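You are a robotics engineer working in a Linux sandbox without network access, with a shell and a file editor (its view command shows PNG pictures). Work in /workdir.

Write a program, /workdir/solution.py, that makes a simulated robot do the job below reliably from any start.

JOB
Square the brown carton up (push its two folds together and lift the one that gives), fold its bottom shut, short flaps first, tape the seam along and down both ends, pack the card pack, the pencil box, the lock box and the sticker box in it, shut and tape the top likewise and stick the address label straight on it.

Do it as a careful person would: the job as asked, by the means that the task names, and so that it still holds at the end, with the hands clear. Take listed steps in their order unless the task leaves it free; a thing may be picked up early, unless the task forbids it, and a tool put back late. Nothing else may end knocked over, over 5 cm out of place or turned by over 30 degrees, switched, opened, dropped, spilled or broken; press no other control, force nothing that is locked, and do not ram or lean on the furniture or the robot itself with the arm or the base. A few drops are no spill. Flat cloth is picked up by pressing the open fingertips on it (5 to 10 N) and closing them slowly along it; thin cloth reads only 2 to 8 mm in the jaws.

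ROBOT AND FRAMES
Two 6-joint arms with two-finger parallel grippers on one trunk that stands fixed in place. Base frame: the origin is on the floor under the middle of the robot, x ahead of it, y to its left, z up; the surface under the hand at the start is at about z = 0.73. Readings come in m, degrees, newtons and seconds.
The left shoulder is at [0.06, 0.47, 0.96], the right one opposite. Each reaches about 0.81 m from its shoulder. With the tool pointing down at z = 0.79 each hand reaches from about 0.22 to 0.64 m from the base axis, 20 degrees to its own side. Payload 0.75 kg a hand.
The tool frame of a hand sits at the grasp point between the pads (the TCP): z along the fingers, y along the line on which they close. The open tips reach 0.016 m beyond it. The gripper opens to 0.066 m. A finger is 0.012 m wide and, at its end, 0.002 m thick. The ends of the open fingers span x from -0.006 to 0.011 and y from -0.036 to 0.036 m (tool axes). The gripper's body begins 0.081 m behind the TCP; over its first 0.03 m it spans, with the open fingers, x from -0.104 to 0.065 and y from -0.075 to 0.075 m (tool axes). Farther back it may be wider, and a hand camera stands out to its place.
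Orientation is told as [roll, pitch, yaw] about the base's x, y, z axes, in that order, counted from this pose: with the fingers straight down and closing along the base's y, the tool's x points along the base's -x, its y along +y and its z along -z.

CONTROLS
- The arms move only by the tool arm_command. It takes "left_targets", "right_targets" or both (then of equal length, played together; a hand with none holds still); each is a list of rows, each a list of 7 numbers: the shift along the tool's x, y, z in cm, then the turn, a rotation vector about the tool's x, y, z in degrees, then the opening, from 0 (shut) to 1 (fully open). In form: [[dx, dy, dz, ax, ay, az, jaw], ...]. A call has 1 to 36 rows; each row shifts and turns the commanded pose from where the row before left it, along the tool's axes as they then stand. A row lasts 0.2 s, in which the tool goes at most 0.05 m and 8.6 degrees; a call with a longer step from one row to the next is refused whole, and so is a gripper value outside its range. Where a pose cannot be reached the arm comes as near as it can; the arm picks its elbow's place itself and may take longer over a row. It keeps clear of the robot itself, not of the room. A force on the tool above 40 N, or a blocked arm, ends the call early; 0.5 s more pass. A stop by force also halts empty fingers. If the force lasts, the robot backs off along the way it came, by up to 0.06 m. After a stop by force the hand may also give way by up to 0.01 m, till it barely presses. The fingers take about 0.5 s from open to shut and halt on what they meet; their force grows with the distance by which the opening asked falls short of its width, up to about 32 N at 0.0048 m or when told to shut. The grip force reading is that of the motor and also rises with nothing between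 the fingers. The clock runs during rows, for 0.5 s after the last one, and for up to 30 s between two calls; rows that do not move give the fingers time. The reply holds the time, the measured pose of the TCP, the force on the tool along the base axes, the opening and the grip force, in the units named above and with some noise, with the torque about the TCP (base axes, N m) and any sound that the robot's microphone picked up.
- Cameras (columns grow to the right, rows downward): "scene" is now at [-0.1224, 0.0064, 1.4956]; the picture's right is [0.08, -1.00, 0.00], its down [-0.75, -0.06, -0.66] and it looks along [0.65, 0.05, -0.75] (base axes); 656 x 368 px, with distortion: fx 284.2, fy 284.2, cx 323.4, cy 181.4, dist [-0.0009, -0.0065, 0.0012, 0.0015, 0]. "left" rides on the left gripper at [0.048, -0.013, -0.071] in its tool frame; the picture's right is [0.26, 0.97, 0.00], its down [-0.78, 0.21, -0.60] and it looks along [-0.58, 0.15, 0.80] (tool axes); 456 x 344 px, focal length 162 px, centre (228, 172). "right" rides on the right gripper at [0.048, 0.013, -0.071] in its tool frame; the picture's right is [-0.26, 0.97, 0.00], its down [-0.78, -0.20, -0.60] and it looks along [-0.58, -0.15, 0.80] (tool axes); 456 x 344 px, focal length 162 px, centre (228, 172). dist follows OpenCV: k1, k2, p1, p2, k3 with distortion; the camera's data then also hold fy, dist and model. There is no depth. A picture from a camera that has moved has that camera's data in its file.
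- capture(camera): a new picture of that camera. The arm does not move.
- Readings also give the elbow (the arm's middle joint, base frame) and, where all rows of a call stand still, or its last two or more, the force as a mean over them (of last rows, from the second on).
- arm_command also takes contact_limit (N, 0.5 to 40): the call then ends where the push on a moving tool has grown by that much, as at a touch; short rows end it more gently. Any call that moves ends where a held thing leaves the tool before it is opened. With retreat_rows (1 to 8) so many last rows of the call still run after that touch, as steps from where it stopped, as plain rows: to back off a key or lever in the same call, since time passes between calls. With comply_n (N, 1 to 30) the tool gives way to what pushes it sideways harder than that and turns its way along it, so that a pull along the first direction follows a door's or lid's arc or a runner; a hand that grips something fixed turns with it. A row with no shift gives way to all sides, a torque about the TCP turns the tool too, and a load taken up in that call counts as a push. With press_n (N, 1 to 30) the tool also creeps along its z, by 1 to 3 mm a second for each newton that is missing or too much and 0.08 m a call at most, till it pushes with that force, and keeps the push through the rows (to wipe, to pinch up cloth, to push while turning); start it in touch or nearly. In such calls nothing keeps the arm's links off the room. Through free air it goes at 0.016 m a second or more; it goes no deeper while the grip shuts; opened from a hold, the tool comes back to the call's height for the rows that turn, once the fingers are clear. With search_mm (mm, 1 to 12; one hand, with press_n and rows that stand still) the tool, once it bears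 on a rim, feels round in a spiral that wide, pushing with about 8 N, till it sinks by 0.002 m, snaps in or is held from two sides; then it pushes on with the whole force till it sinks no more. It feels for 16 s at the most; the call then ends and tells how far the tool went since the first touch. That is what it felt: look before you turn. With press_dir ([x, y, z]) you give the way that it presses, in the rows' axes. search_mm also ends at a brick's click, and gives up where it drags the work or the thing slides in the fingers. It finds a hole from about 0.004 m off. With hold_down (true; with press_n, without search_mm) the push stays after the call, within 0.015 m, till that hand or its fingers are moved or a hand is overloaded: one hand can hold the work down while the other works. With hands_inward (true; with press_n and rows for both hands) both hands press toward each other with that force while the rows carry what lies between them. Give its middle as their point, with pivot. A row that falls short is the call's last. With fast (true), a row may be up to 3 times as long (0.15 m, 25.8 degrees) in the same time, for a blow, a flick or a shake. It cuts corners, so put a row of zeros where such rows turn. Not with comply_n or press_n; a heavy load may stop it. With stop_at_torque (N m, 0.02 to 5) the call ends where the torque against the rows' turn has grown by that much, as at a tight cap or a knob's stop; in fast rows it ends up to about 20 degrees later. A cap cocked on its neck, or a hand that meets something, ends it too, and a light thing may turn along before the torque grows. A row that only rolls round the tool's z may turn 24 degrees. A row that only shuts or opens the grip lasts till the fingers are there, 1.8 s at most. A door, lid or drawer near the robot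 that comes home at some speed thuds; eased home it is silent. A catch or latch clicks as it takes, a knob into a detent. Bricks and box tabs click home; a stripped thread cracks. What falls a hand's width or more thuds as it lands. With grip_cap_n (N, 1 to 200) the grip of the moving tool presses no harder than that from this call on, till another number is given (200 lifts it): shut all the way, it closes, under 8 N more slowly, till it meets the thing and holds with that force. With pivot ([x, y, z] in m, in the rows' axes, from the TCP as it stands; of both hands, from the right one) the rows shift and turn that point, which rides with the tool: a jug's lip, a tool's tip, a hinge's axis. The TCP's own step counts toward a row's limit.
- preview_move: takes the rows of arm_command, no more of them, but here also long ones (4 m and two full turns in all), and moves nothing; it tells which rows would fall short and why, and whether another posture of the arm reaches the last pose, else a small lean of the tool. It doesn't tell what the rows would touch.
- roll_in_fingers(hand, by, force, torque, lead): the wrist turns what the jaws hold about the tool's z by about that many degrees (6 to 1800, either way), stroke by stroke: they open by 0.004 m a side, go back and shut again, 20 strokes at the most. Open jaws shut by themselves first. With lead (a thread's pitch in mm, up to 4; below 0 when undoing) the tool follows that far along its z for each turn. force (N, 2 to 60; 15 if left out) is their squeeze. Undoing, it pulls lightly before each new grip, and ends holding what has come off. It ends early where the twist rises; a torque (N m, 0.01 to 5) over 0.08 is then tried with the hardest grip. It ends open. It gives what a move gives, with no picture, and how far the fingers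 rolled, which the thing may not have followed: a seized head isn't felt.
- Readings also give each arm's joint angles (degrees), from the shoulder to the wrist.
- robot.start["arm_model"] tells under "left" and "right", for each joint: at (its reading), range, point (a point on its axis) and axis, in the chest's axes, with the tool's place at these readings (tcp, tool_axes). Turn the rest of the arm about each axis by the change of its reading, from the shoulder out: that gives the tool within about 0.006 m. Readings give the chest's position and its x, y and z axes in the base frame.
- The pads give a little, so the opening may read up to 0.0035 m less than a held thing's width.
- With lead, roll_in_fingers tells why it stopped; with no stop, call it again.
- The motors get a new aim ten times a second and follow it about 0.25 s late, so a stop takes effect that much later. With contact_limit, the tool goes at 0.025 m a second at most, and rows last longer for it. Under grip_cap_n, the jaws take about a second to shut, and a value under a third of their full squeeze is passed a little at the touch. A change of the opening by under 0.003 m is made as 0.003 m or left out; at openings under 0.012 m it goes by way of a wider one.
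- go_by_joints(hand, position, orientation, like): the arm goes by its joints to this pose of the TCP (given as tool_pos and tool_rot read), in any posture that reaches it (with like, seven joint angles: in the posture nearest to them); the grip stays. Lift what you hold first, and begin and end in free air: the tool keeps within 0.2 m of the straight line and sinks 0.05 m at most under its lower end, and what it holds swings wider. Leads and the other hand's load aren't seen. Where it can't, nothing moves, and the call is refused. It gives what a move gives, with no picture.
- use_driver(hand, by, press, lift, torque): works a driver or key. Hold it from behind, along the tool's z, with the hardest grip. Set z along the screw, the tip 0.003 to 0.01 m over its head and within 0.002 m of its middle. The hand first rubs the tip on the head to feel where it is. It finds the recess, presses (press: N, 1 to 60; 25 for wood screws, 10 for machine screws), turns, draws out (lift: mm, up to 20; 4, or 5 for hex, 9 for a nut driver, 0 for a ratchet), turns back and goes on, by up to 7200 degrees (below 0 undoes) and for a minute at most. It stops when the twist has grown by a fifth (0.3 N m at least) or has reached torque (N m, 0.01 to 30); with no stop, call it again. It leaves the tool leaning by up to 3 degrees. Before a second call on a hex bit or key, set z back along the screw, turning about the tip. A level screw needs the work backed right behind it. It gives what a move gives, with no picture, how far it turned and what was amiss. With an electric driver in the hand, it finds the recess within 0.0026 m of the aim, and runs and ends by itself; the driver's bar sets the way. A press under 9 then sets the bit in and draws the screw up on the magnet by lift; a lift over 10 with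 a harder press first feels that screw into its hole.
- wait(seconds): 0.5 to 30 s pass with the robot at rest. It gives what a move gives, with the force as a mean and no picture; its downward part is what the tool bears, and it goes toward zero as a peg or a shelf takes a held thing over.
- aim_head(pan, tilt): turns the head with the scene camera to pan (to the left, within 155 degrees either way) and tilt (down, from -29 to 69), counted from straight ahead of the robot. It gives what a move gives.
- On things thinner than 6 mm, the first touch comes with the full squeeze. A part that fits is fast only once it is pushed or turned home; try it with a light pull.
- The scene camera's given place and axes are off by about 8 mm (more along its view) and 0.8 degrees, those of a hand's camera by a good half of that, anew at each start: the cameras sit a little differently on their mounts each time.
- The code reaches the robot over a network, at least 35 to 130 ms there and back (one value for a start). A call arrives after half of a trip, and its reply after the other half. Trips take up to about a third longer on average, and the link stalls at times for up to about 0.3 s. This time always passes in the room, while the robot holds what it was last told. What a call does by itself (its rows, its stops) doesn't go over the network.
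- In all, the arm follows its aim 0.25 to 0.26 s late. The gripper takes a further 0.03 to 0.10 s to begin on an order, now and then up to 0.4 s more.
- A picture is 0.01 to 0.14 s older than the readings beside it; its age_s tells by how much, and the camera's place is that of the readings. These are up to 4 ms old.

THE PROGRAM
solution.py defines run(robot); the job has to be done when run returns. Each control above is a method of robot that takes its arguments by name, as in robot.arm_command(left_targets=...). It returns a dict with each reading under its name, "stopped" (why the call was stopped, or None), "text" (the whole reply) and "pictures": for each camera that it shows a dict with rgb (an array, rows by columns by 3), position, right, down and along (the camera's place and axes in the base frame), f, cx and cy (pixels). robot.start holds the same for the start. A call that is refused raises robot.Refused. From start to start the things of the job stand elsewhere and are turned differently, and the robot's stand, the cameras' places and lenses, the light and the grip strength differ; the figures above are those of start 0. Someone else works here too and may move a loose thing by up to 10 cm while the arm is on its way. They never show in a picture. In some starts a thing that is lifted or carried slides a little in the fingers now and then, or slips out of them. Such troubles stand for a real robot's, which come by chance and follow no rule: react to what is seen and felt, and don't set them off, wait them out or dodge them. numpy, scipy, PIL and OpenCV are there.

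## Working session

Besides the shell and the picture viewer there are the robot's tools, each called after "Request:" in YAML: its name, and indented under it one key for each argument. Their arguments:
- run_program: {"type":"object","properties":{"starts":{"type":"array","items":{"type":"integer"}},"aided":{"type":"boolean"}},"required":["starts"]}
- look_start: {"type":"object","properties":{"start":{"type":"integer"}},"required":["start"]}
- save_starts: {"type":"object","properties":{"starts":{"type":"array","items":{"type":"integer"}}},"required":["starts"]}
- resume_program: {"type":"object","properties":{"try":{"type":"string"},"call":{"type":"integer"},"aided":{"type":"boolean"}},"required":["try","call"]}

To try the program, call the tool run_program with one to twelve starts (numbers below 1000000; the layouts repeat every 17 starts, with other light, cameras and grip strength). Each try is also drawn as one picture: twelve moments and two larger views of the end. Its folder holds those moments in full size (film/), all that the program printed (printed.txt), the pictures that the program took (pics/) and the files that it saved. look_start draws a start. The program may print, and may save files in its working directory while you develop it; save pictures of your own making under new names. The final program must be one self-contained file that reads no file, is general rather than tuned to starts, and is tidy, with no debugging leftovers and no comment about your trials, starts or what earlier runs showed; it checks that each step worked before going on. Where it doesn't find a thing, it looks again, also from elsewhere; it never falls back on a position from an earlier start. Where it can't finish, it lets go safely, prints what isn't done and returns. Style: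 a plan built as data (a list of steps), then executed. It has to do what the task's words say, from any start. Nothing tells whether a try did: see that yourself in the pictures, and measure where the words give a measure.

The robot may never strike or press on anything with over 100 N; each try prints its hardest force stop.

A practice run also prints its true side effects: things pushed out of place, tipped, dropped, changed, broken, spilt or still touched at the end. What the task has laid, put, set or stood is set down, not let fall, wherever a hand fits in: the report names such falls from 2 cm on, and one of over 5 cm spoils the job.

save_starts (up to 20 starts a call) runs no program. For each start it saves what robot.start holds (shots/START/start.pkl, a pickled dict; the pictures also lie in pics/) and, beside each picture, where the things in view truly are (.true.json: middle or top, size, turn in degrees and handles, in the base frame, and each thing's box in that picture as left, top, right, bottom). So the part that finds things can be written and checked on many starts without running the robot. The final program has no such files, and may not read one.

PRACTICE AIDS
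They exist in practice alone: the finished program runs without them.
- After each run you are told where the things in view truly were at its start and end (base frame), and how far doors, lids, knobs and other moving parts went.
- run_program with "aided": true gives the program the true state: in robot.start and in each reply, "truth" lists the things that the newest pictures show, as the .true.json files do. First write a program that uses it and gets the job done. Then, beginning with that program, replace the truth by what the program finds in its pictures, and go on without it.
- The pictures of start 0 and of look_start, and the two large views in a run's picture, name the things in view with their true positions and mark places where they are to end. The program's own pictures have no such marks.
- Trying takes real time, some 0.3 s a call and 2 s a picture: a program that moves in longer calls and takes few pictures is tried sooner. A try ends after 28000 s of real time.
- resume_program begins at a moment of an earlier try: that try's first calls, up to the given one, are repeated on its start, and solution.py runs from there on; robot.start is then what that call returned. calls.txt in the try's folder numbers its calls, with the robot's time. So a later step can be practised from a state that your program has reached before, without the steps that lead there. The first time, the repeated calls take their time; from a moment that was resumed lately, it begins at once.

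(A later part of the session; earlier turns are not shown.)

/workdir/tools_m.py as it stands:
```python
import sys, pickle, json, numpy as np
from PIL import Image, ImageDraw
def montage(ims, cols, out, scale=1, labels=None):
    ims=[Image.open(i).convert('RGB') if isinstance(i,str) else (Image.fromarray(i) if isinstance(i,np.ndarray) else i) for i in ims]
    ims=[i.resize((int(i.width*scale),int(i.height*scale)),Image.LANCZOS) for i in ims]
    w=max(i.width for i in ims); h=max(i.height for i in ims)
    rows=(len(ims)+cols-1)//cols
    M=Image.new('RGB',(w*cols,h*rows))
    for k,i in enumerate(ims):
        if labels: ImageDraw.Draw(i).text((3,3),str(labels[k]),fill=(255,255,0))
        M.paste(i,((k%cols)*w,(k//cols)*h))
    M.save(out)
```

```bash
cd /workdir; cat dev/lib1.py dev/kin.py dev/mot.py
```

```text
import numpy as np, cv2, json, pickle, time
from scipy.spatial.transform import Rotation as Rot
R0=np.diag([-1.,1.,-1.])
def rpy(r,p,y): return Rot.from_euler('xyz',[r,p,y],degrees=True).as_matrix()@R0
def torpy(R): return Rot.from_matrix(R@R0).as_euler('xyz',degrees=True)
def pose(r,h): return np.array(r[h+'_tool_pos']), rpy(*r[h+'_tool_rot'])
def seg(p0,Ra,p1,Rb,jaw,step=0.04,ang=8.0,n=None):
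    rv=Rot.from_matrix(Ra.T@Rb).as_rotvec()
    n=n or max(1,int(np.ceil(max(np.linalg.norm(p1-p0)/step,np.degrees(np.linalg.norm(rv))/ang))))
    rows=[];R=Ra
    for i in range(n):
        d=R.T@(p1-p0)/n
        rows.append([*(d*100),*(np.degrees(rv)/n),jaw]); R=R@Rot.from_rotvec(rv/n).as_matrix()
    return [[float(x) for x in r] for r in rows]
class Log:
    def __init__(s,robot):
        s.robot=robot; s.items=[('start',{},s.strip(robot.start))]; s.Refused=robot.Refused; s.start=robot.start; s.t0=time.time()
    def strip(s,r):
        r=dict(r); r['pictures']={c:{k:v for k,v in p.items() if k!='rgb'} for c,p in r.get('pictures',{}).items()}
        return r
    def __getattr__(s,n):
        def f(**k):
            r=getattr(s.robot,n)(**k); s.items.append((n,k,s.strip(r))); return r
        return f
    def save(s):
        pickle.dump(s.items,open('log.pkl','wb'))
SIDE={'left':-1.0,'right':1.0}
UPPER,FORE,HAND,BEND=0.3059,0.3,0.1997,11.31
LIM=np.array([[-175,175],[-104,70],[2,158],[-175,175],[-105,126],[-175,175]],float)
def Rx(a): a=np.radians(a);c,s=np.cos(a),np.sin(a); return np.array([[1,0,0],[0,c,-s],[0,s,c]])
def Ry(a): a=np.radians(a);c,s=np.cos(a),np.sin(a); return np.array([[c,0,s],[0,1,0],[-s,0,c]])
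def Rz(a): a=np.radians(a);c,s=np.cos(a),np.sin(a); return np.array([[c,-s,0],[s,c,0],[0,0,1]])
def shoulder(h): return np.array([0.06,-0.47*SIDE[h],0.96])
def joints(r,h): return np.delete(np.array(r[h+'_joint angles'],float),2)
def chain(h,q):
    s=SIDE[h]; W=Rz(s*q[0]); p0=shoulder(h)
    el=p0+UPPER*(W@Ry(q[1]+BEND))[:,2]; F=W@Ry(q[1]+q[2]); wr=el+FORE*F[:,2]
    G=F@Rz(s*q[3])@Ry(q[4]); R=G@Rz(s*q[5])
    axes=np.array([[0,0,s],W[:,1],W[:,1],s*F[:,2],G[:,1],s*R[:,2]])
    return wr+HAND*R[:,2],R,np.array([p0,p0,el,wr,wr,wr]),axes
def fk(h,q): return chain(h,q)[:2]
def jac(h,q):
    p,R,pts,ax=chain(h,q)
    return np.vstack([np.cross(ax,p-pts).T,ax.T])
def wrap(a): return (np.asarray(a)+180.)%360.-180.
def ik(h,p,R,near=None):
    """returns joints (or None) and margin to limits in degrees"""
    s=SIDE[h]; w=p-HAND*R[:,2]-shoulder(h); d=np.linalg.norm(w)
    c=(d*d-UPPER**2-FORE**2)/(2*UPPER*FORE)
    if c>1: return None,-(d-UPPER-FORE)*500-5
    e=np.degrees(np.arccos(c)); q1=np.degrees(np.arctan2(w[1],w[0]))
    a=np.degrees(np.arctan2(np.hypot(w[0],w[1]),w[2])-np.arctan2(FORE*np.sin(np.radians(e)),UPPER+FORE*c))
    q2,q3=a-BEND,e+BEND
    M=(Rz(q1)@Ry(q2+q3)).T@R
    q5=np.degrees(np.arccos(np.clip(M[2,2],-1,1))); q4=np.degrees(np.arctan2(M[1,2],M[0,2])); q6=np.degrees(np.arctan2(M[2,1],-M[2,0]))
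    sols=[np.array([s*q1,q2,q3,s*q4,q5,s*q6]),np.array([s*q1,q2,q3,s*wrap(q4+180),-q5,s*wrap(q6+180)])]
    if near is None: q=sols[0]
    else:
        for q in sols: q[[3,5]]=near[[3,5]]+wrap(q[[3,5]]-near[[3,5]])
        q=min(sols,key=lambda q:np.abs(q-near).sum())
    return q,min((q-LIM[:,0]).min(),(LIM[:,1]-q).min(),e-10)
HULL=np.array([[x,y,z] for x,ys,zs in((.065,(-.03,.03),(-.055,-.09)),(-.104,(-.025,.025),(-.089,-.12)),(.02,(-.075,.075),(-.081,-.111)),(-.02,(-.075,.075),(-.081,-.111)),(.035,(-.035,.035),(-.14,-.2)),(-.035,(-.035,.035),(-.14,-.2))) for y in ys for z in zs])
def plate(M):
    P=HULL@M[:3,:3].T+M[:3,3]; return np.maximum(P[:,0]-.185,P[:,2]-.86).min()
np.set_printoptions(precision=3,suppress=True,linewidth=190)
X,Y,Z=np.eye(3)
def unit(v): v=np.asarray(v,float); return v/np.linalg.norm(v)
def rotv(R): return Rot.from_matrix(R).as_rotvec(degrees=True)
def rotm(v): return Rot.from_rotvec(v,degrees=True).as_matrix()
def T(p=(0,0,0),R=np.eye(3)):
    M=np.eye(4); M[:3,:3]=R; M[:3,3]=p; return M
def inv(M): return T(-M[:3,:3].T@M[:3,3],M[:3,:3].T)
def app(M,p): return np.asarray(p,float)@M[:3,:3].T+M[:3,3]
def aim(z,y):
    z=unit(z); x=unit(np.cross(y,z)); return np.array([x,np.cross(z,x),z]).T
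def mix(A,B,f): return T(A[:3,3]+(B[:3,3]-A[:3,3])*f,A[:3,:3]@rotm(rotv(A[:3,:3].T@B[:3,:3])*f))
def dist(A,B): return np.linalg.norm(A[:3,3]-B[:3,3]),np.linalg.norm(rotv(A[:3,:3].T@B[:3,:3]))
def sh(M,d): return T(M[:3,3]+np.asarray(d,float),M[:3,:3])
class Unreachable(Exception): pass
class Bot:
    def __init__(s,robot):
        s.robot=robot; s.marks={}; s.mem={}; s.r=robot.start; s.truth={}; s.note(robot.start)
        s.cmd={h:s.at(h) for h in SIDE}; s.jaw={h:min(1,s.r[h+'_finger_gap']/0.0659) for h in SIDE}; s.verbose=True; s.n=0
    def note(s,r):
        if 'truth' in r:
            s.fresh={t['name']:t for t in r['truth']}; s.truth.update(s.fresh)
    def call(s,name,**k):
        r=getattr(s.robot,name)(**k); s.note(r); s.n+=1
        if 't' in r: s.r=r
        s.mark()
        for l in r['text'].split('\n'):
            if ':' not in l and l!='taken' or 'sound' in l or 'micro' in l or 'heard' in l: print('   !',l)
        return r
    def mark(s): s.marks[s.n]=pickle.dumps({k:v for k,v in s.__dict__.items() if k in('cmd','jaw','truth','fresh','n','mem')})
    def at(s,h): return T(*pose(s.r,h))
    def q(s,h): return joints(s.r,h)
    def force(s,h): return np.array(s.r[h+'_ft_force'])
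    def gap(s,h): return s.r[h+'_finger_gap']
    def pic(s,c): return s.call('capture',camera=c)['pictures'][c]
    def play(s,paths,jaws=None,check=True,tag='',**opt):
        """paths: hand -> list of poses, one per row"""
        n=max(len(p) for p in paths.values()); jaws=jaws or {}
        paths={h:list(p)+[p[-1]]*(n-len(p)) for h,p in paths.items()}
        if check:
            for h,p in paths.items():
                q=s.q(h)
                for i,M in enumerate(p):
                    q2,m=ik(h,M[:3,3],M[:3,:3],q)
                    if m<0: raise Unreachable(f'{h} {tag} row {i}/{n} {M[:3,3]} {q2} {m:.1f}')
                    q=q2
        for a in range(0,n,36):
            args={};before=dict(s.cmd)
            for h,p in paths.items():
                rows=[];M=s.cmd[h]; J=jaws.get(h,s.jaw[h]); J=[J]*n if np.isscalar(J) else list(J)+[J[-1]]*(n-len(J))
                for N,j in zip(p[a:a+36],J[a:a+36]):
                    D=inv(M)@N; rows.append([float(v) for v in (*D[:3,3]*100,*rotv(D[:3,:3]),j)]); M=N
                args[h+'_targets']=rows; s.cmd[h]=M; s.jaw[h]=rows[-1][6]
            r=s.call('arm_command',**args,**opt)
            for k in r:
                if 'out of reach' in k: h=k.split()[0]; print('   SHORT',h,r[k]); s.cmd[h]=s.at(h)
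            if r['stopped']:
                if 'as was asked' not in r['stopped']: print('   STOP',r['stopped'][:90])
                for h,p in paths.items():
                    if 'now the measured' in r['stopped']: s.cmd[h]=s.at(h); continue
                    c=[before[h]]+p[a:a+36]; c=[mix(A,B,f) for A,B in zip(c,c[1:]) for f in np.linspace(0,1,11)]
                    s.cmd[h]=min(c,key=lambda M:np.dot(dist(M,s.at(h)),(1,0.002)))
                if 'held thing left' in r['stopped'] and not opt.get('contact_limit'):
                    k=a+int(r['stopped'].split('row ')[1].split()[0].strip(':'))-1
                    rest={h:s.dense(h,[p[k]])+p[k+1:] for h,p in paths.items()}
                    return s.play(rest,{h:j if np.isscalar(j) else j[-1] for h,j in jaws.items()},check,tag,**opt)
                break
        s.mark()
        if s.verbose:
            for h in paths:
                f=lambda v:','.join(f'{x:.0f}' for x in v)
                print(f"#{s.n} {s.r['t']:.0f}s {tag} {h[0]} at {f(s.at(h)[:3,3]*1000)} err {f((s.at(h)-s.cmd[h])[:3,3]*1000)} F {f(s.force(h))} gap {s.gap(h)*1000:.1f} q {f(s.q(h))}")
        return not r['stopped']
    def dense(s,h,way,step=0.04,turn=8.):
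        out=[];M=s.cmd[h]
        for N in way:
            d,a=dist(M,N); n=max(1,int(np.ceil(max(d/step,a/turn)-1e-6))); out+=[mix(M,N,(i+1)/n) for i in range(n)]; M=N
        return out
    def move(s,h,*way,step=0.04,turn=8.,jaw=None,hold=0,**opt):
        p=s.dense(h,way,step,turn); return s.play({h:p+[p[-1]]*hold},None if jaw is None else {h:jaw},**opt)
    def move2(s,L,R,step=0.04,turn=8.,jaws=None,hold=0,**opt):
        out={'left':[],'right':[]}; A,B=s.cmd['left'],s.cmd['right']
        for A2,B2 in zip(L,R):
            n=max(1,int(np.ceil(max(*np.divide(dist(A,A2),(step,turn)),*np.divide(dist(B,B2),(step,turn)))-1e-6)))
            out['left']+=[mix(A,A2,(i+1)/n) for i in range(n)]; out['right']+=[mix(B,B2,(i+1)/n) for i in range(n)]; A,B=A2,B2
        return s.play({h:p+[p[-1]]*hold for h,p in out.items()},jaws,**opt)
    def jpath(s,h,M,like=None,step=0.04,turn=8.):
        q0=ik(h,s.cmd[h][:3,3],s.cmd[h][:3,:3],s.q(h))[0]; q1,m=ik(h,M[:3,3],M[:3,:3],like)
        if m<0: raise Unreachable(f'{h} {M[:3,3]} {q1} {m:.1f}')
        if q0 is None: q0=s.q(h)
        n=1
        while True:
            P=[T(*fk(h,q0+(q1-q0)*i/n)) for i in range(n+1)]
            if all(d<=step and a<=turn for d,a in(dist(A,B) for A,B in zip([s.cmd[h]]+P[1:],P[1:]))) and np.abs(q1-q0).max()/n<=10: return P[1:]
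            n+=1
    def swing(s,h,M,like=None,jaw=None,step=0.04,turn=8.,**opt):
        return s.play({h:s.jpath(h,M,like,step,turn)},None if jaw is None else {h:jaw},check=False,**opt)
    def grip(s,h,j,rows=3,**opt): return s.play({h:[s.cmd[h]]*rows},{h:j},check=False,**opt)
    def state(s,tag=''):
        o=[]
        for n,t in s.fresh.items():
            if 'now' in t:
                if 'flap' in n and abs(t['now'])<1.5 or 'back wall' in n and 'brown carton left wall' in s.fresh or 'right wall' in n and 'brown carton left wall' in s.fresh: continue
                o.append(''.join(w[0] for w in n.split()[2:]).upper()+f"={t['now']:.0f}")
            elif n in('brown carton','brown carton inside') or ('tape' in n and (n!='red tape gun' or t.get('tilt'))): o.append(f"{n.split()[-1]}{t.get('centre',t.get('top'))} y{t.get('yaw')} t{t.get('tilt','')}")
        print('   TRUE',tag,' '.join(sorted(o)))
def look_from(h,eye,target,up=Z):
    """tool pose that puts the hand camera at eye, looking at target a little below the fingertips"""
    s=SIDE[h]; a=unit(np.subtract(target,eye)); r=unit(np.cross(up,a)); C=np.array([r,np.cross(a,r),a]).T
    Ct=np.array([unit([-.26*s,.97,0]),unit([-.78,-.2*s,-.6]),unit([-.58,-.15*s,.8])]).T; u,_,v=np.linalg.svd(Ct); Ct=u@v
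    R=C@Rx(-14)@Ct.T
    return T(np.array(eye)-R@[.048,.013*s,-.071],R)
def run(robot):
    robot=Log(robot); b=Bot(robot); robot.bot=b
    if 'INIT' in globals():
        import base64; b.__dict__.update(pickle.loads(base64.b64decode(INIT)))
    try: body(b)
    except Exception:
        import traceback; traceback.print_exc(file=__import__('sys').stdout)
    finally: robot.save(); pickle.dump(b.marks,open('marks.pkl','wb')); print('real',round(time.time()-robot.t0),' '*1800)
def true_gun(b,guess):
    from scipy.optimize import least_squares
    g=b.fresh['red tape gun']; d=np.subtract(g['handles'][0],g['centre'])
    def res(v):
        R=rotm(v)@guess
        return np.r_[(R@[-.0937,-.017,0]-d)*1000,wrap(np.degrees(np.arctan2(R[1,0],R[0,0]))-g['yaw'])*np.hypot(R[0,0],R[1,0])*2,(np.degrees(np.arccos(R[2,2]))-g['tilt'])*2,v*.01]
    r=least_squares(res,np.zeros(3)); return T(g['centre'],rotm(r.x)@guess)
def flat_frame(b):
    w=b.truth['brown carton left wall']; c=b.truth['brown carton inside']; R=Rz(c['yaw']+90)
    return T(np.array([*c['top'][:2],0.73])+R@[0.04,0,0],R)
def tip(p,R,off=(0,0,.016)): return T(np.asarray(p,float)-R@off,R)
def snap(b,*cams):
    for c in cams or ['scene']: b.pic(c)
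    b.state()

def touch(b,h,d,limit=6,step=.003,tag='touch'):
    hit=not b.move(h,sh(b.cmd[h],d),step=step,contact_limit=limit,tag=tag)
    return hit
def carton(b):
    """frame at the front wall's middle: x to the top flaps, y to the left wall"""
    c=b.truth['brown carton inside']; R=Rz(c['yaw']+90); return T(np.array([*c['top'][:2],0.73])+R@[0.04,0,0],R)

def wall(b):
    for n in('left wall','right wall'):
        if 'brown carton '+n in b.fresh: return b.fresh['brown carton '+n]['now']
    return 180-b.fresh['brown carton back wall']['now']
def tube(b):
    """front wall frame of the lying tube, from the truth"""
    c=b.fresh.get('brown carton')
    return T([*c['centre'][:2],.73],Rz(c['yaw']+90)) if c else carton(b)
def stand(b):
    """frame of a standing carton from the truth: origin on the table under its middle, y along the seam, z up"""
    f=b.truth; g=lambda n:np.array(f['brown carton '+n]['centre'])
    l,r=g('left wall'),g('right wall'); y=unit((l-r)*[1,1,0])
    return T([*(l+r)[:2]/2,.73],np.array([np.cross(y,Z),y,Z]).T)
def other(q): return np.array([*q[:3],wrap(q[3]+180),-q[4],wrap(q[5]+180)])
def solve(h,M,near=None): return ik(h,M[:3,3],M[:3,:3],near)[0]
GIVE=np.array([.6,.22,.3,.9,.35,2.5])
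def loaded(b,h,M,F,at=(0,0,0)):
    """command that leaves the tool at M while the force F acts on it at the tool point `at`"""
    q=solve(h,M,b.q(h)); F=np.asarray(F,float)
    return T(*fk(h,q-GIVE*(jac(h,q).T@np.r_[F,np.cross(M[:3,:3]@at,F)])))
def look(b,h,eye,target,low=.76,**k):
    s=SIDE[h]; a=unit(np.subtract(target,eye)); r=unit(np.cross(Z,a)); C=np.array([r,np.cross(a,r),a]).T
    Ct=np.array([unit([-.26*s,.97,0]),unit([-.78,-.2*s,-.6]),unit([-.58,-.15*s,.8])]).T; u,_,v=np.linalg.svd(Ct); Ct=u@v; best=[]
    for roll in range(0,360,15):
        for up in(-14,-25):
            R=C@Rz(roll)@Rx(up)@Ct.T; M=T(np.array(eye)-R@[.048,.013*s,-.071],R); q,m=ik(h,M[:3,3],R)
            if m>5 and plate(M)>0 and app(M,HULL)[:,2].min()>low: best.append((np.abs(q-b.q(h)).max()-min(m,30),roll,up,M))
    b.swing(h,min(best)[3],jaw=1,**k)
```

```bash
cd /workdir; for e in e36 e13 e22 e23 e26 e25 e27; do echo "=== $e"; cat dev/$e.py; done; cat dev/g.py
```

```text
=== e36
def body(b):
    S=T([.427,-.062,.73],Rz(71)); top=.170
    def lab(*c):
        snap(b,*c); print('   ',{k:v for k,v in b.fresh.get('address label',{}).items() if k!='name'},[n for n in b.fresh if 'label' in n])
    # fingers along +x, closing vertically, camera to the left
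    G=lambda p,yaw=0:Rz(yaw)@Ry(p)@aim(X,-Z)
    t=b.truth['address label']; L=T(t['centre'],Rz(t['yaw']+90))
    P=lambda x,z=0:L@tip([x,0,z],G(20))
    b.swing('left',P(-.09,.04),jaw=.4); b.move('left',P(-.045,.003),step=.012); lab('left','scene')
    b.move('left',P(-.016,.003),step=.008); lab('left','scene'); b.grip('left',0); lab('left','scene')
    b.move('left',P(-.03,.01),step=.004); lab('left','scene')
    b.move('left',P(-.06,.03),step=.005); lab('left','scene')
    b.move('left',P(-.12,.14),step=.02); lab('left','scene')
    print(b.r['text'])
=== e13
def body(b):
    C=flat_frame(b)
    b.call('aim_head',pan=-8,tilt=52)
    RL=lambda t:Rz(-90)@Ry(-t)@R0; RR=lambda t:Rz(90)@Ry(-t)@R0
    cor=(-.006,0,.016)
    L=lambda y,z,t: C@tip([0,y,z],RL(t),cor); R=lambda y,z,t: C@tip([0,y,z],RR(t),cor)
    D=lambda y,z: C@tip([0,y,z],Rz(45)@R0)
    b.swing('right',D(-.09,.05),tag='over'); b.move('right',D(-.09,.003),step=.008,tag='press'); b.move('right',D(-.045,.003),step=.008,tag='drag')
    b.move('right',D(-.045,.06),tag='up'); b.pic('scene'); C=flat_frame(b)
    tl,tr=13,22
    b.play({'left':b.jpath('left',L(.12,.05,tl)),'right':b.jpath('right',R(-.275,.05,tr))},{'left':.7,'right':.7},tag='over')
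    b.move2([L(.118,.04,tl),L(.118,.022,tl)],[R(-.27,.04,tr),R(-.27,.027,tr)],step=.012,tag='down')
    touch(b,'left',[0,0,-.035]); touch(b,'right',[0,0,-.035])
    zl=app(inv(C)@b.at('left'),cor)[2]; zr=app(inv(C)@b.at('right'),cor)[2]
    b.move2([L(.095,zl,tl)],[R(-.257,zr+.001,tr)],step=.005,tag='in')
    b.move('right',R(-.247,zr+.013,tr),R(-.239,zr+.041,tr),step=.005,tag='lift')
    for k in range(8):
        snap(b); th=b.fresh['brown carton left wall']['now']
        if th>8: break
        b.move('right',sh(b.cmd['right'],[-.001,.006,0.001]),step=.003)
    else: return
    def both(th,psi,tl,tr,push,up):
        u=np.array([np.cos(np.radians(psi)),np.sin(np.radians(psi))]); a=np.radians(th-psi); w=np.array([-np.cos(a),np.sin(a)])
        H=np.array([-.105,.004]); pl=H+.21*u; pr=H+.15*w; d=unit(pl-pr)*push/2
        return L(*(pl-d+[0,zl+up-.004]),tl),R(*(pr+d+[0,zr+up-.012]),tr)
    def go(a,c,n,tag):
        P=[both(*(np.array(a)+(np.array(c)-a)*(i+1)/n)) for i in range(n)]
        b.move2([p[0] for p in P],[p[1] for p in P],step=.008,turn=4,tag=tag); snap(b); return c
    s=(35,0,20,20,.015,0); go(s,s,1,'35')
    s=go(s,(80,0,45,10,.01,0),4,'80'); snap(b,'left','right')
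    s=go(s,(105,12,55,0,.01,.006),4,'105'); snap(b,'left','right')
    s=go(s,(135,25,70,0,.01,.008),4,'135'); snap(b,'left','right')
    s=go(s,(110,8,60,0,.01,.006),4,'110')
    s=go(s,(90,0,50,0,.0,.002),3,'90')
    s=go(s,(70,0,50,0,-.02,.002),2,'off')
    b.call('wait',seconds=5); snap(b)
    s=go(s,(50,0,50,0,-.03,.002),2,'off')
    b.call('wait',seconds=20); snap(b)
=== e22
def body(b):
    b.move2([sh(b.cmd['left'],[0,.02,.02]),sh(b.cmd['left'],[0,.15,.2])],[sh(b.cmd['right'],[0,-.02,.01]),sh(b.cmd['right'],[0,-.04,.04])])
    b.move('right',sh(b.cmd['right'],[0,0,.1]))
    b.pic('scene'); C=tube(b); th=np.radians(wall(b)); a=30
    G=lambda a:Ry(a)@Rz(25)@aim(X,-Z)
    P=C@T([-.122+.012,-.15*np.cos(th)-.005,.004+.15*np.sin(th)+.010],G(a)); back=sh(P,[-.028,0,0])
    b.swing('right',sh(back,[0,0,.06]),jaw=1,tag='over'); b.move('right',back,P,step=.012,tag='in')
    b.play({'right':[sh(P,[0,0,z]) for z in(.004,.008,.014,.02,.026)]},{'right':0},tag='pinch')
    y=P[1,3]; x=P[0,3]
    b.move('right',T([x+.01,y,.97],G(38)),T([x+.02,y,1.01],G(58)),T([x+.04,y,1.05],G(80)),T([.44,-.07,1.02],G(92)),T([.485,-.07,.99],G(94)),step=.015,turn=5,tag='lift'); snap(b)
    b.move('right',T([.485,-.07,.962],G(94)),step=.005,tag='down'); snap(b)
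    w=np.array(b.fresh['brown carton back wall']['centre']); S=T([w[0]-.077,w[1],.73],Rz(b.fresh['brown carton']['yaw']+90)); print('S',S[:3,3],w)
    RL=Rz(-90)@Ry(-42)@R0; Hn=np.array([.015,.105,.164])
    def F(al,r=.048,off=0): return S@tip(Hn+Rx(al)@[0,.004+off,r],RL)
    b.swing('left',sh(F(0,off=.05),[0,0,.02]),jaw=0,tag='over'); b.move('left',F(0,off=.04),F(0),step=.008,tag='in'); snap(b)
    al=0
    for to in(20,45,90,110,130):
        b.move('left',*[F(x) for x in np.arange(al+5,to+1,5)],step=.008,tag=f'to{to}'); snap(b)
        b.move('left',F(to,off=.05),step=.012,tag='off'); snap(b)
        al=max(0,to-45); b.move('left',F(al,off=.01),step=.012)
    b.move('left',F(0,off=.05)); b.call('wait',seconds=20); snap(b,'left','scene')
=== e23
def body(b):
    b.grip('right',.6); b.move('right',sh(b.cmd['right'],[0,-.03,.065]),sh(b.cmd['right'],[-.06,-.15,.09]),step=.02,tag='off'); snap(b)
    S=stand(b); print('S',S[:3,3],rotv(S[:3,:3]))
    def F(h,al,tau,g=None,r=.054,off=0):
        s=-SIDE[h]; rho=np.radians(al+tau)
        if g is None: g=(.004*np.cos(rho)+(.076-r)*np.sin(rho))*np.clip((100-al-tau)/25,0,1)
        R=Rx(-s*tau)@R0
        return S@tip(np.array([0,s*.105,.164])+Rx(s*al)@[0,s*(.004+off),r],R,(0,s*g/2,.016))
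    both=lambda f,**k:b.move2(f('left'),f('right'),**k)
    b.play({h:b.jpath(h,sh(F(h,0,25,0),[0,0,.055])) for h in SIDE},{h:1 for h in SIDE},tag='over')
    both(lambda h:[F(h,0,18)],step=.012,tag='down'); snap(b,'left','right','scene')
    b.play({h:[b.cmd[h]]*6 for h in SIDE},{h:0 for h in SIDE},grip_cap_n=8,tag='pinch'); snap(b)
    S=T([.39,-.01,.733]); both(lambda h:[F(h,0,6)],step=.008,tag='carry'); snap(b); S=T([.39,-.01,.73])
    tau=lambda al:np.interp(al,[0,45,90,130],[6,24,42,34])
    al=0
    for to in(15,30,45,65,90,110,130):
        both(lambda h:[F(h,x,tau(x)) for x in np.arange(al+5,to+1,5)],step=.008,tag=f'to{to}'); snap(b); al=to
    both(lambda h:[b.cmd[h]@T([0,0,-.05]),b.cmd[h]@T([0,0,-.13])],step=.015,tag='off'); snap(b)
    b.call('wait',seconds=20); snap(b)
=== e26
def body(b):
    S=stand(b); hz=.168
    b.move2([sh(b.cmd['left'],[0,.1,.1])],[sh(b.cmd['right'],[0,-.03,.1])],grip_cap_n=200)
    G=T([-.077,0,.232],Ry(90)@Rz(15)@aim(X,-Z))
    b.swing('right',sh(S@G,[0,-.01,.05]),jaw=1); b.move('right',S@G,step=.012); b.grip('right',0); snap(b)
    E=lambda a:T([.38,-.05,.733],Rz(a))
    b.move('right',sh(S@G,[0,0,.003]),E(35)@G,E(65)@G,sh(E(65)@G,[0,0,-.003]),step=.012,turn=5,tag='turn'); b.grip('right',.6); b.move('right',b.cmd['right']@T([0,0,-.06]),step=.015); 
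    b.move('right',sh(b.cmd['right'],[-.05,-.12,0])); snap(b)
    S=stand(b); print('S',S[:3,3],rotv(S[:3,:3]))
    def F(h,al,p,r=.052,off=0,y=0):
        s=-SIDE[h]; R=Ry(90-p)@R0 if s>0 else Ry(p-90)@R0@Rz(180)
        return S@tip(np.array([s*.075,y,hz])+Ry(-s*al)@[s*(.004+off),0,r],R,(-.006*np.clip(al/60,0,1),0,.016))
    b.play({'left':b.jpath('left',F('left',36,35,off=.04,y=.03)),'right':b.jpath('right',F('right',0,35,off=.04))},{'left':.8,'right':.8}); snap(b,'left','scene')
    b.move2([F('left',36,35,y=.03)],[F('right',0,35)],step=.012,tag='in'); snap(b)
    for f0,f1 in((0,.33),(.33,.66),(.66,1)):
        fs=np.linspace(f0,f1,7)[1:]
        b.move2([F('left',36+f*60,35-10*f,y=.03) for f in fs],[F('right',f*96,35) for f in fs],step=.012,tag='fold'); snap(b)
    snap(b,'left','right')
    L=lambda x,z,p=18:S@tip([x,.03,hz+z],Ry(90-p)@R0,(-.006,0,.016))
    b.move('right',sh(b.cmd['right'],S[:3,:3]@[-.015,0,0]),step=.005)
    b.move('left',L(.02,.008),L(-.02,.008),L(-.02,-.006),step=.005,tag='over'); snap(b,'left','scene')
    b.move('right',sh(b.cmd['right'],[0,-.01,.05]),step=.012); snap(b,'left','scene')
    b.move('right',sh(b.cmd['right'],[0,-.2,.05])); b.call('aim_head',pan=-25,tilt=50); snap(b)
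    g=b.truth['red tape gun']; G=T(g['centre'],Rz(g['yaw']))
    H=T([-0.052,-0.017,-0.002],Ry(-20)@R0@Rz(180))
    b.swing('right',sh(G@H,[0,0,.1]),jaw=1,tag='over'); b.move('right',G@H,step=.012,tag='down'); b.grip('right',0,tag='grip'); snap(b,'right','scene')
    b.move('right',sh(G@H,[.02,0,.1]),sh(G@H,[.03,0,.2]),step=.012,tag='lift'); snap(b,'right','scene')
    H=T([-0.052,-0.017,-0.002],Ry(-50)@R0@Rz(180))
    G=true_gun(b,(b.at('right')@inv(H))[:3,:3]); H=inv(G)@b.at('right'); print('H',H[:3,3],rotv(H[:3,:3]@Rz(180)@R0))
=== e25
def body(b):
    S=stand(b); hz=.164
    RR=lambda t:Rz(90)@Ry(-t)@R0@Rz(180); RL=lambda t:Rz(-90)@Ry(-t)@R0
    H2=lambda z:S@tip([.015,-.068,hz+z],RR(48))
    H1=lambda x,y,z,t=33,o=0:S@tip([x,y,hz+z],Rx(-o)@Ry(-t)@R0)
    b.move('left',sh(b.cmd['left'],[0,.03,.05]),grip_cap_n=200); b.move('right',sh(b.cmd['right'],[0,-.03,.03]),grip_cap_n=200)
    b.swing('right',H2(.06)); b.move('right',H2(-.016),step=.008,tag='hold'); snap(b)
    b.swing('left',H1(.048,.018,.10,33,8),jaw=1); snap(b,'left','scene')
    b.move('left',H1(.048,.018,.05),H1(.048,.016,-.02),step=.008,tag='down'); snap(b,'left','scene')
    b.move('left',H1(.048,0,-.048),step=.005,tag='mid'); snap(b,'left','scene')
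    b.move('right',H2(.03),step=.012,tag='off'); snap(b,'left','scene')
    def P(h,be,back=0):
        s=SIDE[h]; R=RR(75) if s>0 else RL(75)
        return S@T([s*.075,0,hz+.004],Ry(-s*be))@T([s*.002,-s*(.097+back),.047],R)
    b.move('right',sh(P('right',0,.05),[-.02,0,0]),P('right',0,.045),jaw=.7,step=.02); b.move('right',P('right',0),step=.012,tag='in'); snap(b,'right','scene')
    b.grip('right',0,tag='pinch'); snap(b)
    b.move('right',*[P('right',x) for x in range(5,41,5)],tag='roll'); snap(b,'left','scene')
    b.grip('left',.3); snap(b)
    b.move('left',H1(.03,0,.01,22,5),H1(.012,.005,.07,10,22),H1(.01,.03,.12,10,35),step=.012,turn=5,tag='out'); snap(b)
    b.move('right',*[P('right',x) for x in range(45,71,5)],tag='roll'); snap(b)
    b.move('left',sh(b.cmd['left'],[-.04,.13,0])); b.swing('left',P('left',0,.05),jaw=.7); b.move('left',P('left',0),step=.012,tag='in'); snap(b,'left','scene')
    b.grip('left',0,tag='pinch'); snap(b)
    b.move('left',*[P('left',x) for x in range(5,41,5)],tag='roll'); snap(b)
    b.move('left',*[P('left',x) for x in range(45,71,5)],tag='roll'); snap(b)
    b.move2([P('left',x) for x in(75,80,85)],[P('right',x) for x in(75,80,85)],tag='roll'); snap(b)
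    b.move2([P('left',x) for x in(70,55,40)],[P('right',x) for x in(70,55,40)],turn=5,tag='back'); snap(b)
    b.play({h:[b.cmd[h]]*3 for h in SIDE},{h:.3 for h in SIDE}); b.move2([P('left',40,.07)],[P('right',40,.07)],step=.015,tag='off'); snap(b)
=== e27
def body(b):
    S=stand(b); hz=.168
    def P(be,back=0):
        return S@T([-.075,0,hz],Ry(be))@T([-.002,.093+back,.05],Rz(-90)@Ry(-72)@R0@Rz(180))
    b.swing('left',sh(P(0,.07),[-.02,.08,.06]),jaw=.7); b.move('left',P(0,.07),step=.02); b.move('left',P(0),step=.012,tag='in'); snap(b,'left','scene')
    b.grip('left',0,tag='pinch'); snap(b)
    if b.gap('left')<.001: return
    b.move('left',*[P(x) for x in range(5,41,5)],tag='roll'); snap(b)
    b.move('left',*[P(x) for x in range(45,81,5)],tag='roll'); snap(b,'left','scene')
    b.move('left',*[P(x) for x in range(70,39,-10)],turn=5,tag='back'); b.grip('left',.4); b.move('left',P(40,.06),step=.015); 
    b.move('left',sh(b.cmd['left'],[0,.1,.08])); snap(b)
    S=stand(b); print('S',S[:3,3],rotv(S[:3,:3]))
    def F(h,al,p,r=.056,off=0,y=.03,f=0):
        s=-SIDE[h]; R=Ry(90-p)@R0 if s>0 else Ry(p-90)@R0@Rz(180)
        return loaded(b,h,S@tip(np.array([s*.075,y,hz])+Ry(-s*al)@[s*(.004+off),0,r],R,(-.006*np.clip(al/60,0,1),0,.016)),S[:3,:3]@Ry(-s*al)@[s*f,0,0])
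    b.play({h:b.jpath(h,sh(F(h,38,40,off=.04),[0,0,.03])) for h in SIDE},{'left':.7,'right':.7}); snap(b,'left','scene')
    b.move2([F('left',38,40)],[F('right',38,45)],step=.012,tag='in'); snap(b)
    for a0,a1 in((38,60),(60,75),(75,90)):
        fs=np.linspace(a0,a1,5)[1:]
        b.move2([F('left',a,np.interp(a,[38,90],[40,28]),f=(a-30)/6) for a in fs],[F('right',a,50,r=np.interp(a,[60,90],[.056,.045]),f=(a-30)/6) for a in fs],step=.012,tag='fold'); snap(b)
    snap(b,'left','right')
    L=lambda x,z,F=0,p=28:loaded(b,'left',S@tip([x,.03,hz+z],Ry(90-p)@R0,(-.006,0,.016)),[0,0,F])
    b.move('left',L(.015,.012,8),L(-.018,.012,8),L(-.018,.004,16),step=.005,tag='over'); snap(b,'left','scene')
    b.move('right',sh(b.cmd['right'],[0,-.02,.07]),step=.012); snap(b,'left','scene')
    b.move('left',L(-.018,.004,22),step=.005,tag='more'); snap(b,'left','scene')
    b.move('right',sh(b.cmd['right'],[0,-.15,.05])); b.call('aim_head',pan=-25,tilt=50); snap(b)
    g=b.truth['red tape gun']; G=T(g['centre'],Rz(g['yaw']))
    H=T([-0.056,-0.017,-0.002],Ry(-20)@R0@Rz(180))
    b.swing('right',sh(G@H,[0,0,.1]),jaw=1,tag='over'); b.move('right',G@H,step=.012,tag='down'); b.grip('right',0,tag='grip')
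    b.move('right',sh(G@H,[.02,0,.1]),sh(G@H,[.03,0,.2]),step=.012,tag='lift'); snap(b)
    H=T([-0.052,-0.017,-0.002],Ry(-30)@R0@Rz(180))
    G=true_gun(b,(b.at('right')@inv(H))[:3,:3]); H=inv(G)@b.at('right'); print('H',H[:3,3],rotv(H[:3,:3]@Rz(180)@R0)); b.mem['H']=H; b.mem['S']=S; b.call('aim_head',pan=-8,tilt=50); snap(b)
RC=np.array([.141,-.05,0])
def gunpose(S,s,z,t,x=0):
    R=Rz(90)@np.array([-X,Z,Y]).T@Rz(-t)
    return S@T(np.array([x,-s,z])-R@RC,R)
def gstate(b,S,*cams):
    snap(b,*cams)
    if 'red tape gun' not in b.fresh: print('   no gun'); return
    G=true_gun(b,(b.at('right')@inv(b.mem['H']))[:3,:3]); H=inv(G)@b.at('right'); K=inv(S)@G
    print('   roller',(app(K,RC)*1000).round(0),'gx',K[:3,0],'gz',K[:3,2],'H',(H[:3,3]*1000).round(0),rotv(H[:3,:3]@Rz(180)@R0).round(0),[n for n in b.fresh if 'carton' not in n and 'tape' in n and 'gun' not in n]); return H
```

```bash
cd /workdir; cat runs/058*/printed.txt | cut -c1-220 | head -50; cat shots/12/*scene*.true.json 2>/dev/null | head -100; ls shots/12 shots/12/pics
```

```text
#330 465s  l at 431,158,854 err 6,-2,2 F 1,-1,1 gap 25.9 q 60,33,117,-106,58,-119
#331 466s  l at 471,157,813 err 1,-3,-1 F -4,4,3 gap 25.9 q 54,41,110,-112,56,-118
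   TRUE  BBF=90 FBF=90 LBF=90 LW=90 carton[0.402, -0.134, 0.851] y-19.0 t90 inside[0.427, -0.062, 0.891] y-19.0 t
    {'centre': [0.53, 0.16, 0.806], 'size': [0.076, 0.06, 0.0], 'yaw': -90.0, 'tilt': 0, 'foot_top_z': [0.805, 0.806]} ['address label', 'label feeder']
#334 468s  l at 499,156,813 err 0,-4,-1 F -4,3,3 gap 25.9 q 51,43,106,-114,53,-120
   TRUE  BBF=90 FBF=90 LBF=90 LW=90 carton[0.402, -0.134, 0.851] y-19.0 t90 inside[0.427, -0.062, 0.891] y-19.0 t
    {'centre': [0.53, 0.16, 0.806], 'size': [0.076, 0.06, 0.0], 'yaw': -90.0, 'tilt': 0, 'foot_top_z': [0.805, 0.806]} ['address label', 'label feeder']
#337 470s  l at 500,155,820 err 1,-5,6 F -16,10,14 gap 0.7 q 52,42,106,-114,54,-120
   TRUE  BBF=90 FBF=90 LBF=90 LW=90 carton[0.402, -0.134, 0.851] y-19.0 t90 inside[0.427, -0.062, 0.891] y-19.0 t
    {'centre': [0.53, 0.16, 0.809], 'size': [0.076, 0.06, 0.0], 'yaw': -90.0, 'tilt': 0, 'foot_top_z': [0.805, 0.813]} ['address label', 'label feeder']
#340 472s  l at 497,156,821 err 12,-4,-0 F 14,-9,-5 gap 0.4 q 52,42,107,-114,54,-120
   TRUE  BBF=90 FBF=90 LBF=90 LW=90 carton[0.402, -0.134, 0.851] y-19.0 t90 inside[0.427, -0.062, 0.891] y-19.0 t
    {'centre': [0.528, 0.161, 0.809], 'size': [0.076, 0.06, 0.0], 'yaw': -91.0, 'tilt': 0, 'foot_top_z': [0.805, 0.813]} ['address label', 'label feeder']
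#343 474s  l at 465,169,823 err 10,9,-19 F 10,-5,-14 gap 0.7 q 54,38,113,-110,55,-121
   TRUE  BBF=90 FBF=90 LBF=90 LW=90 carton[0.402, -0.134, 0.851] y-19.0 t90 inside[0.427, -0.062, 0.891] y-19.0 t
    {'centre': [0.495, 0.17, 0.81], 'size': [0.076, 0.06, 0.0], 'yaw': -97.0, 'tilt': 0, 'foot_top_z': [0.805, 0.814]} ['address label', 'label feeder']
   STOP stopped in row 7 (left hand): the force on the tool passed its limit at 40 N (the readings
#346 477s  l at 398,167,891 err 0,0,0 F -2,2,1 gap 0.0 q 64,23,120,-93,57,-136
   TRUE  BBF=90 FBF=90 LBF=90 LW=90 carton[0.402, -0.134, 0.851] y-19.0 t90 inside[0.427, -0.062, 0.891] y-19.0 t
    {'centre': [0.423, 0.167, 0.864], 'size': [0.076, 0.06, 0.0], 'yaw': -94.0, 'tilt': 48, 'foot_top_z': [0.841, 0.886]} ['address label', 'label feeder']
t: 476.6
left_tool_pos: [0.3983, 0.1666, 0.8907]
left_tool_rot: [-65.7, -5.1, 90.9]
left_ft_force: [-1.8, 1.8, 0.7]
left_moment: [-0.02, 0.17, -0.08]
left_finger_gap: 0.0
left_grip_force: 27.9
left_joint angles: [63.5, 22.9, 0.0, 120.5, -93.1, 57.0, -136.4]
left_elbow: [0.137, 0.3171, 1.2132]
right_tool_pos: [0.3828, -0.5005, 0.8975]
right_tool_rot: [-2.1, 35.5, -171.2]
right_ft_force: [2.0, 1.0, 0.7]
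right_moment: [0.01, 0.05, -0.03]
right_finger_gap: 0.0659
right_grip_force: 0.1
right_joint angles: [-14.9, -11.6, 0.0, 144.9, 48.6, 20.9, 113.5]
right_elbow: [0.0579, -0.47, 1.2661]
left joints allow a turn about the tool's z of: [40.0, -310.0]
chest position: [0.0, 0.0, 0.9599]
chest axes: [[1.0, 0.0, 0.0], [0.0, 1.0, -0.0001], [0.0, 0.0001, 1.0]]
head pan, tilt: [-8.0, 50.1]
stops so far: 1, the hardest at 40 N
stopped in row 7 (left hand): the force on the tool passed its limit at 40 N (the readings are from after the stop); the commanded pose is now the measured one
real 35                                                                                                                                                                                                                     
shots/12:
pics
start.pkl

shots/12/pics:
000_left.json
000_left.png
000_left.true.json
000_right.json
000_right.png
000_right.true.json
000_scene.json
000_scene.png
000_scene.true.json
```

```bash
cd /workdir; ls runs/058*/ runs/058*/pics runs/058*/film; cat show.py; python3 - <<'E'
import json
d=json.load(open('shots/12/pics/000_scene.true.json'))
for t in d['things']: print(t)
E
```

```text
runs/058_start12/:
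calls.txt
film
film.png
log.pkl
marks.pkl
pics
printed.txt
solution.py

runs/058_start12/film:
00_430s.png
01_453s.png
02_455s.png
03_455s.png
04_467s.png
05_468s.png
06_470s.png
07_472s.png
08_474s.png
09_474s.png
10_477s.png
11_477s.png

runs/058_start12/pics:
383_scene.json
383_scene.png
387_left.json
387_left.png
388_scene.json
388_scene.png
390_left.json
390_left.png
391_scene.json
391_scene.png
393_left.json
393_left.png
394_scene.json
394_scene.png
396_left.json
396_left.png
397_scene.json
397_scene.png
399_left.json
399_left.png
400_scene.json
400_scene.png
402_left.json
402_left.png
403_scene.json
403_scene.png
"""python3 show.py RUN(-1=last) 'regex' cols scale [crop x0,y0,x1,y1 for scene] -> v/a.png"""
import sys,glob,re
from tools_m import *
runs=sorted(glob.glob('/workdir/runs/*'),key=lambda s:int(s.split('/')[-1].split('_')[0]))
a=sys.argv[1]; d=runs[int(a)] if a.startswith('-') else [r for r in runs if r.split('/')[-1].startswith(a.zfill(3)+'_')][0]
f=[x for x in sorted(glob.glob(d+'/pics/*.png'),key=lambda s:int(s.split('/')[-1].split('_')[0])) if re.search(sys.argv[2],x.split('/')[-1])]
import os
if os.environ.get('S'): f=eval('f['+os.environ['S']+']')
crop=eval(sys.argv[5]) if len(sys.argv)>5 else None
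ims=[]
for x in f:
    im=Image.open(x)
    if 'scene' not in x: im=im.rotate(180)
    if crop and ('scene' in x or not any('scene' in y for y in f)): im=im.crop(crop)
    if 'scene' in x and crop and any('scene' not in y for y in f): im=im.resize((456,int(456*im.height/im.width)),Image.LANCZOS)
    ims.append(im)
montage(ims,int(sys.argv[3]),'/workdir/v/'+os.environ.get('O','a')+'.png',float(sys.argv[4]),[x.split('/')[-1][:-4] for x in f]); print(d,len(f))
{'name': 'card pack', 'centre': [0.282, 0.125, 0.742], 'size': [0.092, 0.056, 0.024], 'yaw': -87.0, 'tilt': 0, 'foot_top_z': [0.73, 0.754], 'box': [256, 222, 287, 245]}
{'name': 'brown carton inside', 'top': [0.347, -0.075, 0.808], 'size': [0.198, 0.138], 'yaw': -90.0}
{'name': 'pencil box', 'centre': [0.469, 0.301, 0.739], 'size': [0.096, 0.046, 0.018], 'yaw': 163.0, 'tilt': 0, 'foot_top_z': [0.73, 0.748], 'box': [211, 177, 236, 203]}
{'name': 'lock box', 'centre': [0.365, 0.3, 0.746], 'size': [0.062, 0.042, 0.032], 'yaw': 152.0, 'tilt': 0, 'foot_top_z': [0.73, 0.762], 'box': [206, 203, 231, 226]}
{'name': 'sticker box', 'centre': [0.468, 0.176, 0.744], 'size': [0.054, 0.054, 0.028], 'yaw': 128.0, 'tilt': 0, 'foot_top_z': [0.73, 0.758], 'box': [247, 176, 270, 197]}
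{'name': 'address label', 'centre': [0.53, 0.16, 0.806], 'size': [0.076, 0.06, 0.0], 'yaw': -90.0, 'tilt': 0, 'foot_top_z': [0.805, 0.806], 'box': [250, 155, 273, 169]}
{'name': 'brown carton left bottom flap', 'centre': [0.307, -0.045, 0.738], 'handles': [[0.277, -0.069, 0.739]], 'moves': 'turns', 'axis': [0.0, -1.0, 0.03], 'pivot': [0.345, -0.045, 0.738], 'now': 0.0, 'shut_open': [90.0, 0.0], 'box': [302, 210, 349, 236]}
{'name': 'brown carton front bottom flap', 'centre': [0.303, -0.075, 0.732], 'handles': [[0.273, -0.041, 0.732]], 'moves': 'turns', 'axis': [0.0, 1.0, 0.0], 'pivot': [0.341, -0.075, 0.732], 'now': 0.0, 'shut_open': [90.0, 0.0], 'box': [303, 213, 367, 237]}
{'name': 'brown carton left wall', 'centre': [0.387, -0.045, 0.738], 'moves': 'turns', 'axis': [-1.0, 0.0, 0.0], 'pivot': [0.387, -0.12, 0.739], 'now': 2.0, 'shut_open': [90.0, 0.0], 'box': [301, 190, 346, 215]}
{'name': 'brown carton back bottom flap', 'centre': [0.303, -0.225, 0.741], 'handles': [[0.274, -0.259, 0.741]], 'moves': 'turns', 'axis': [0.0, -1.0, 0.0], 'pivot': [0.341, -0.225, 0.741], 'now': 0.0, 'shut_open': [90.0, 0.0], 'box': [348, 206, 415, 232]}
{'name': 'brown carton back wall', 'centre': [0.387, -0.225, 0.741], 'moves': 'turns', 'axis': [-1.0, 0.0, 0.0], 'pivot': [0.387, -0.33, 0.739], 'now': 178.0, 'shut_open': [90.0, 0.0], 'box': [343, 184, 410, 212]}
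{'name': 'brown carton left top flap', 'centre': [0.467, -0.045, 0.738], 'handles': [[0.497, -0.045, 0.738]], 'moves': 'turns', 'axis': [0.0, 1.0, -0.03], 'pivot': [0.429, -0.045, 0.738], 'now': 0.0, 'shut_open': [90.0, 0.0], 'box': [301, 173, 342, 194]}
{'name': 'brown carton front top flap', 'centre': [0.471, -0.075, 0.732], 'handles': [[0.501, -0.075, 0.732]], 'moves': 'turns', 'axis': [0.0, -1.0, 0.0], 'pivot': [0.433, -0.075, 0.732], 'now': 0.0, 'shut_open': [90.0, 0.0], 'box': [301, 174, 344, 190]}
{'name': 'label feeder', 'centre': [0.583, 0.16, 0.767], 'size': [0.12, 0.118, 0.075], 'yaw': -90.0, 'tilt': 0, 'foot_top_z': [0.73, 0.805], 'box': [244, 139, 281, 176]}
{'name': 'brown carton back top flap', 'centre': [0.471, -0.225, 0.741], 'handles': [[0.501, -0.225, 0.741]], 'moves': 'turns', 'axis': [0.0, 1.0, 0.0], 'pivot': [0.433, -0.225, 0.741], 'now': 0.0, 'shut_open': [90.0, 0.0], 'box': [341, 168, 401, 189]}
```

```bash
cd /workdir; python3 show.py -1 'left' 3 1; cp v/a.png v/b.png; python3 show.py -1 'scene' 3 3 '[190,60,330,190]'
```

```text
/workdir/runs/058_start12 6
/workdir/runs/058_start12 7
```

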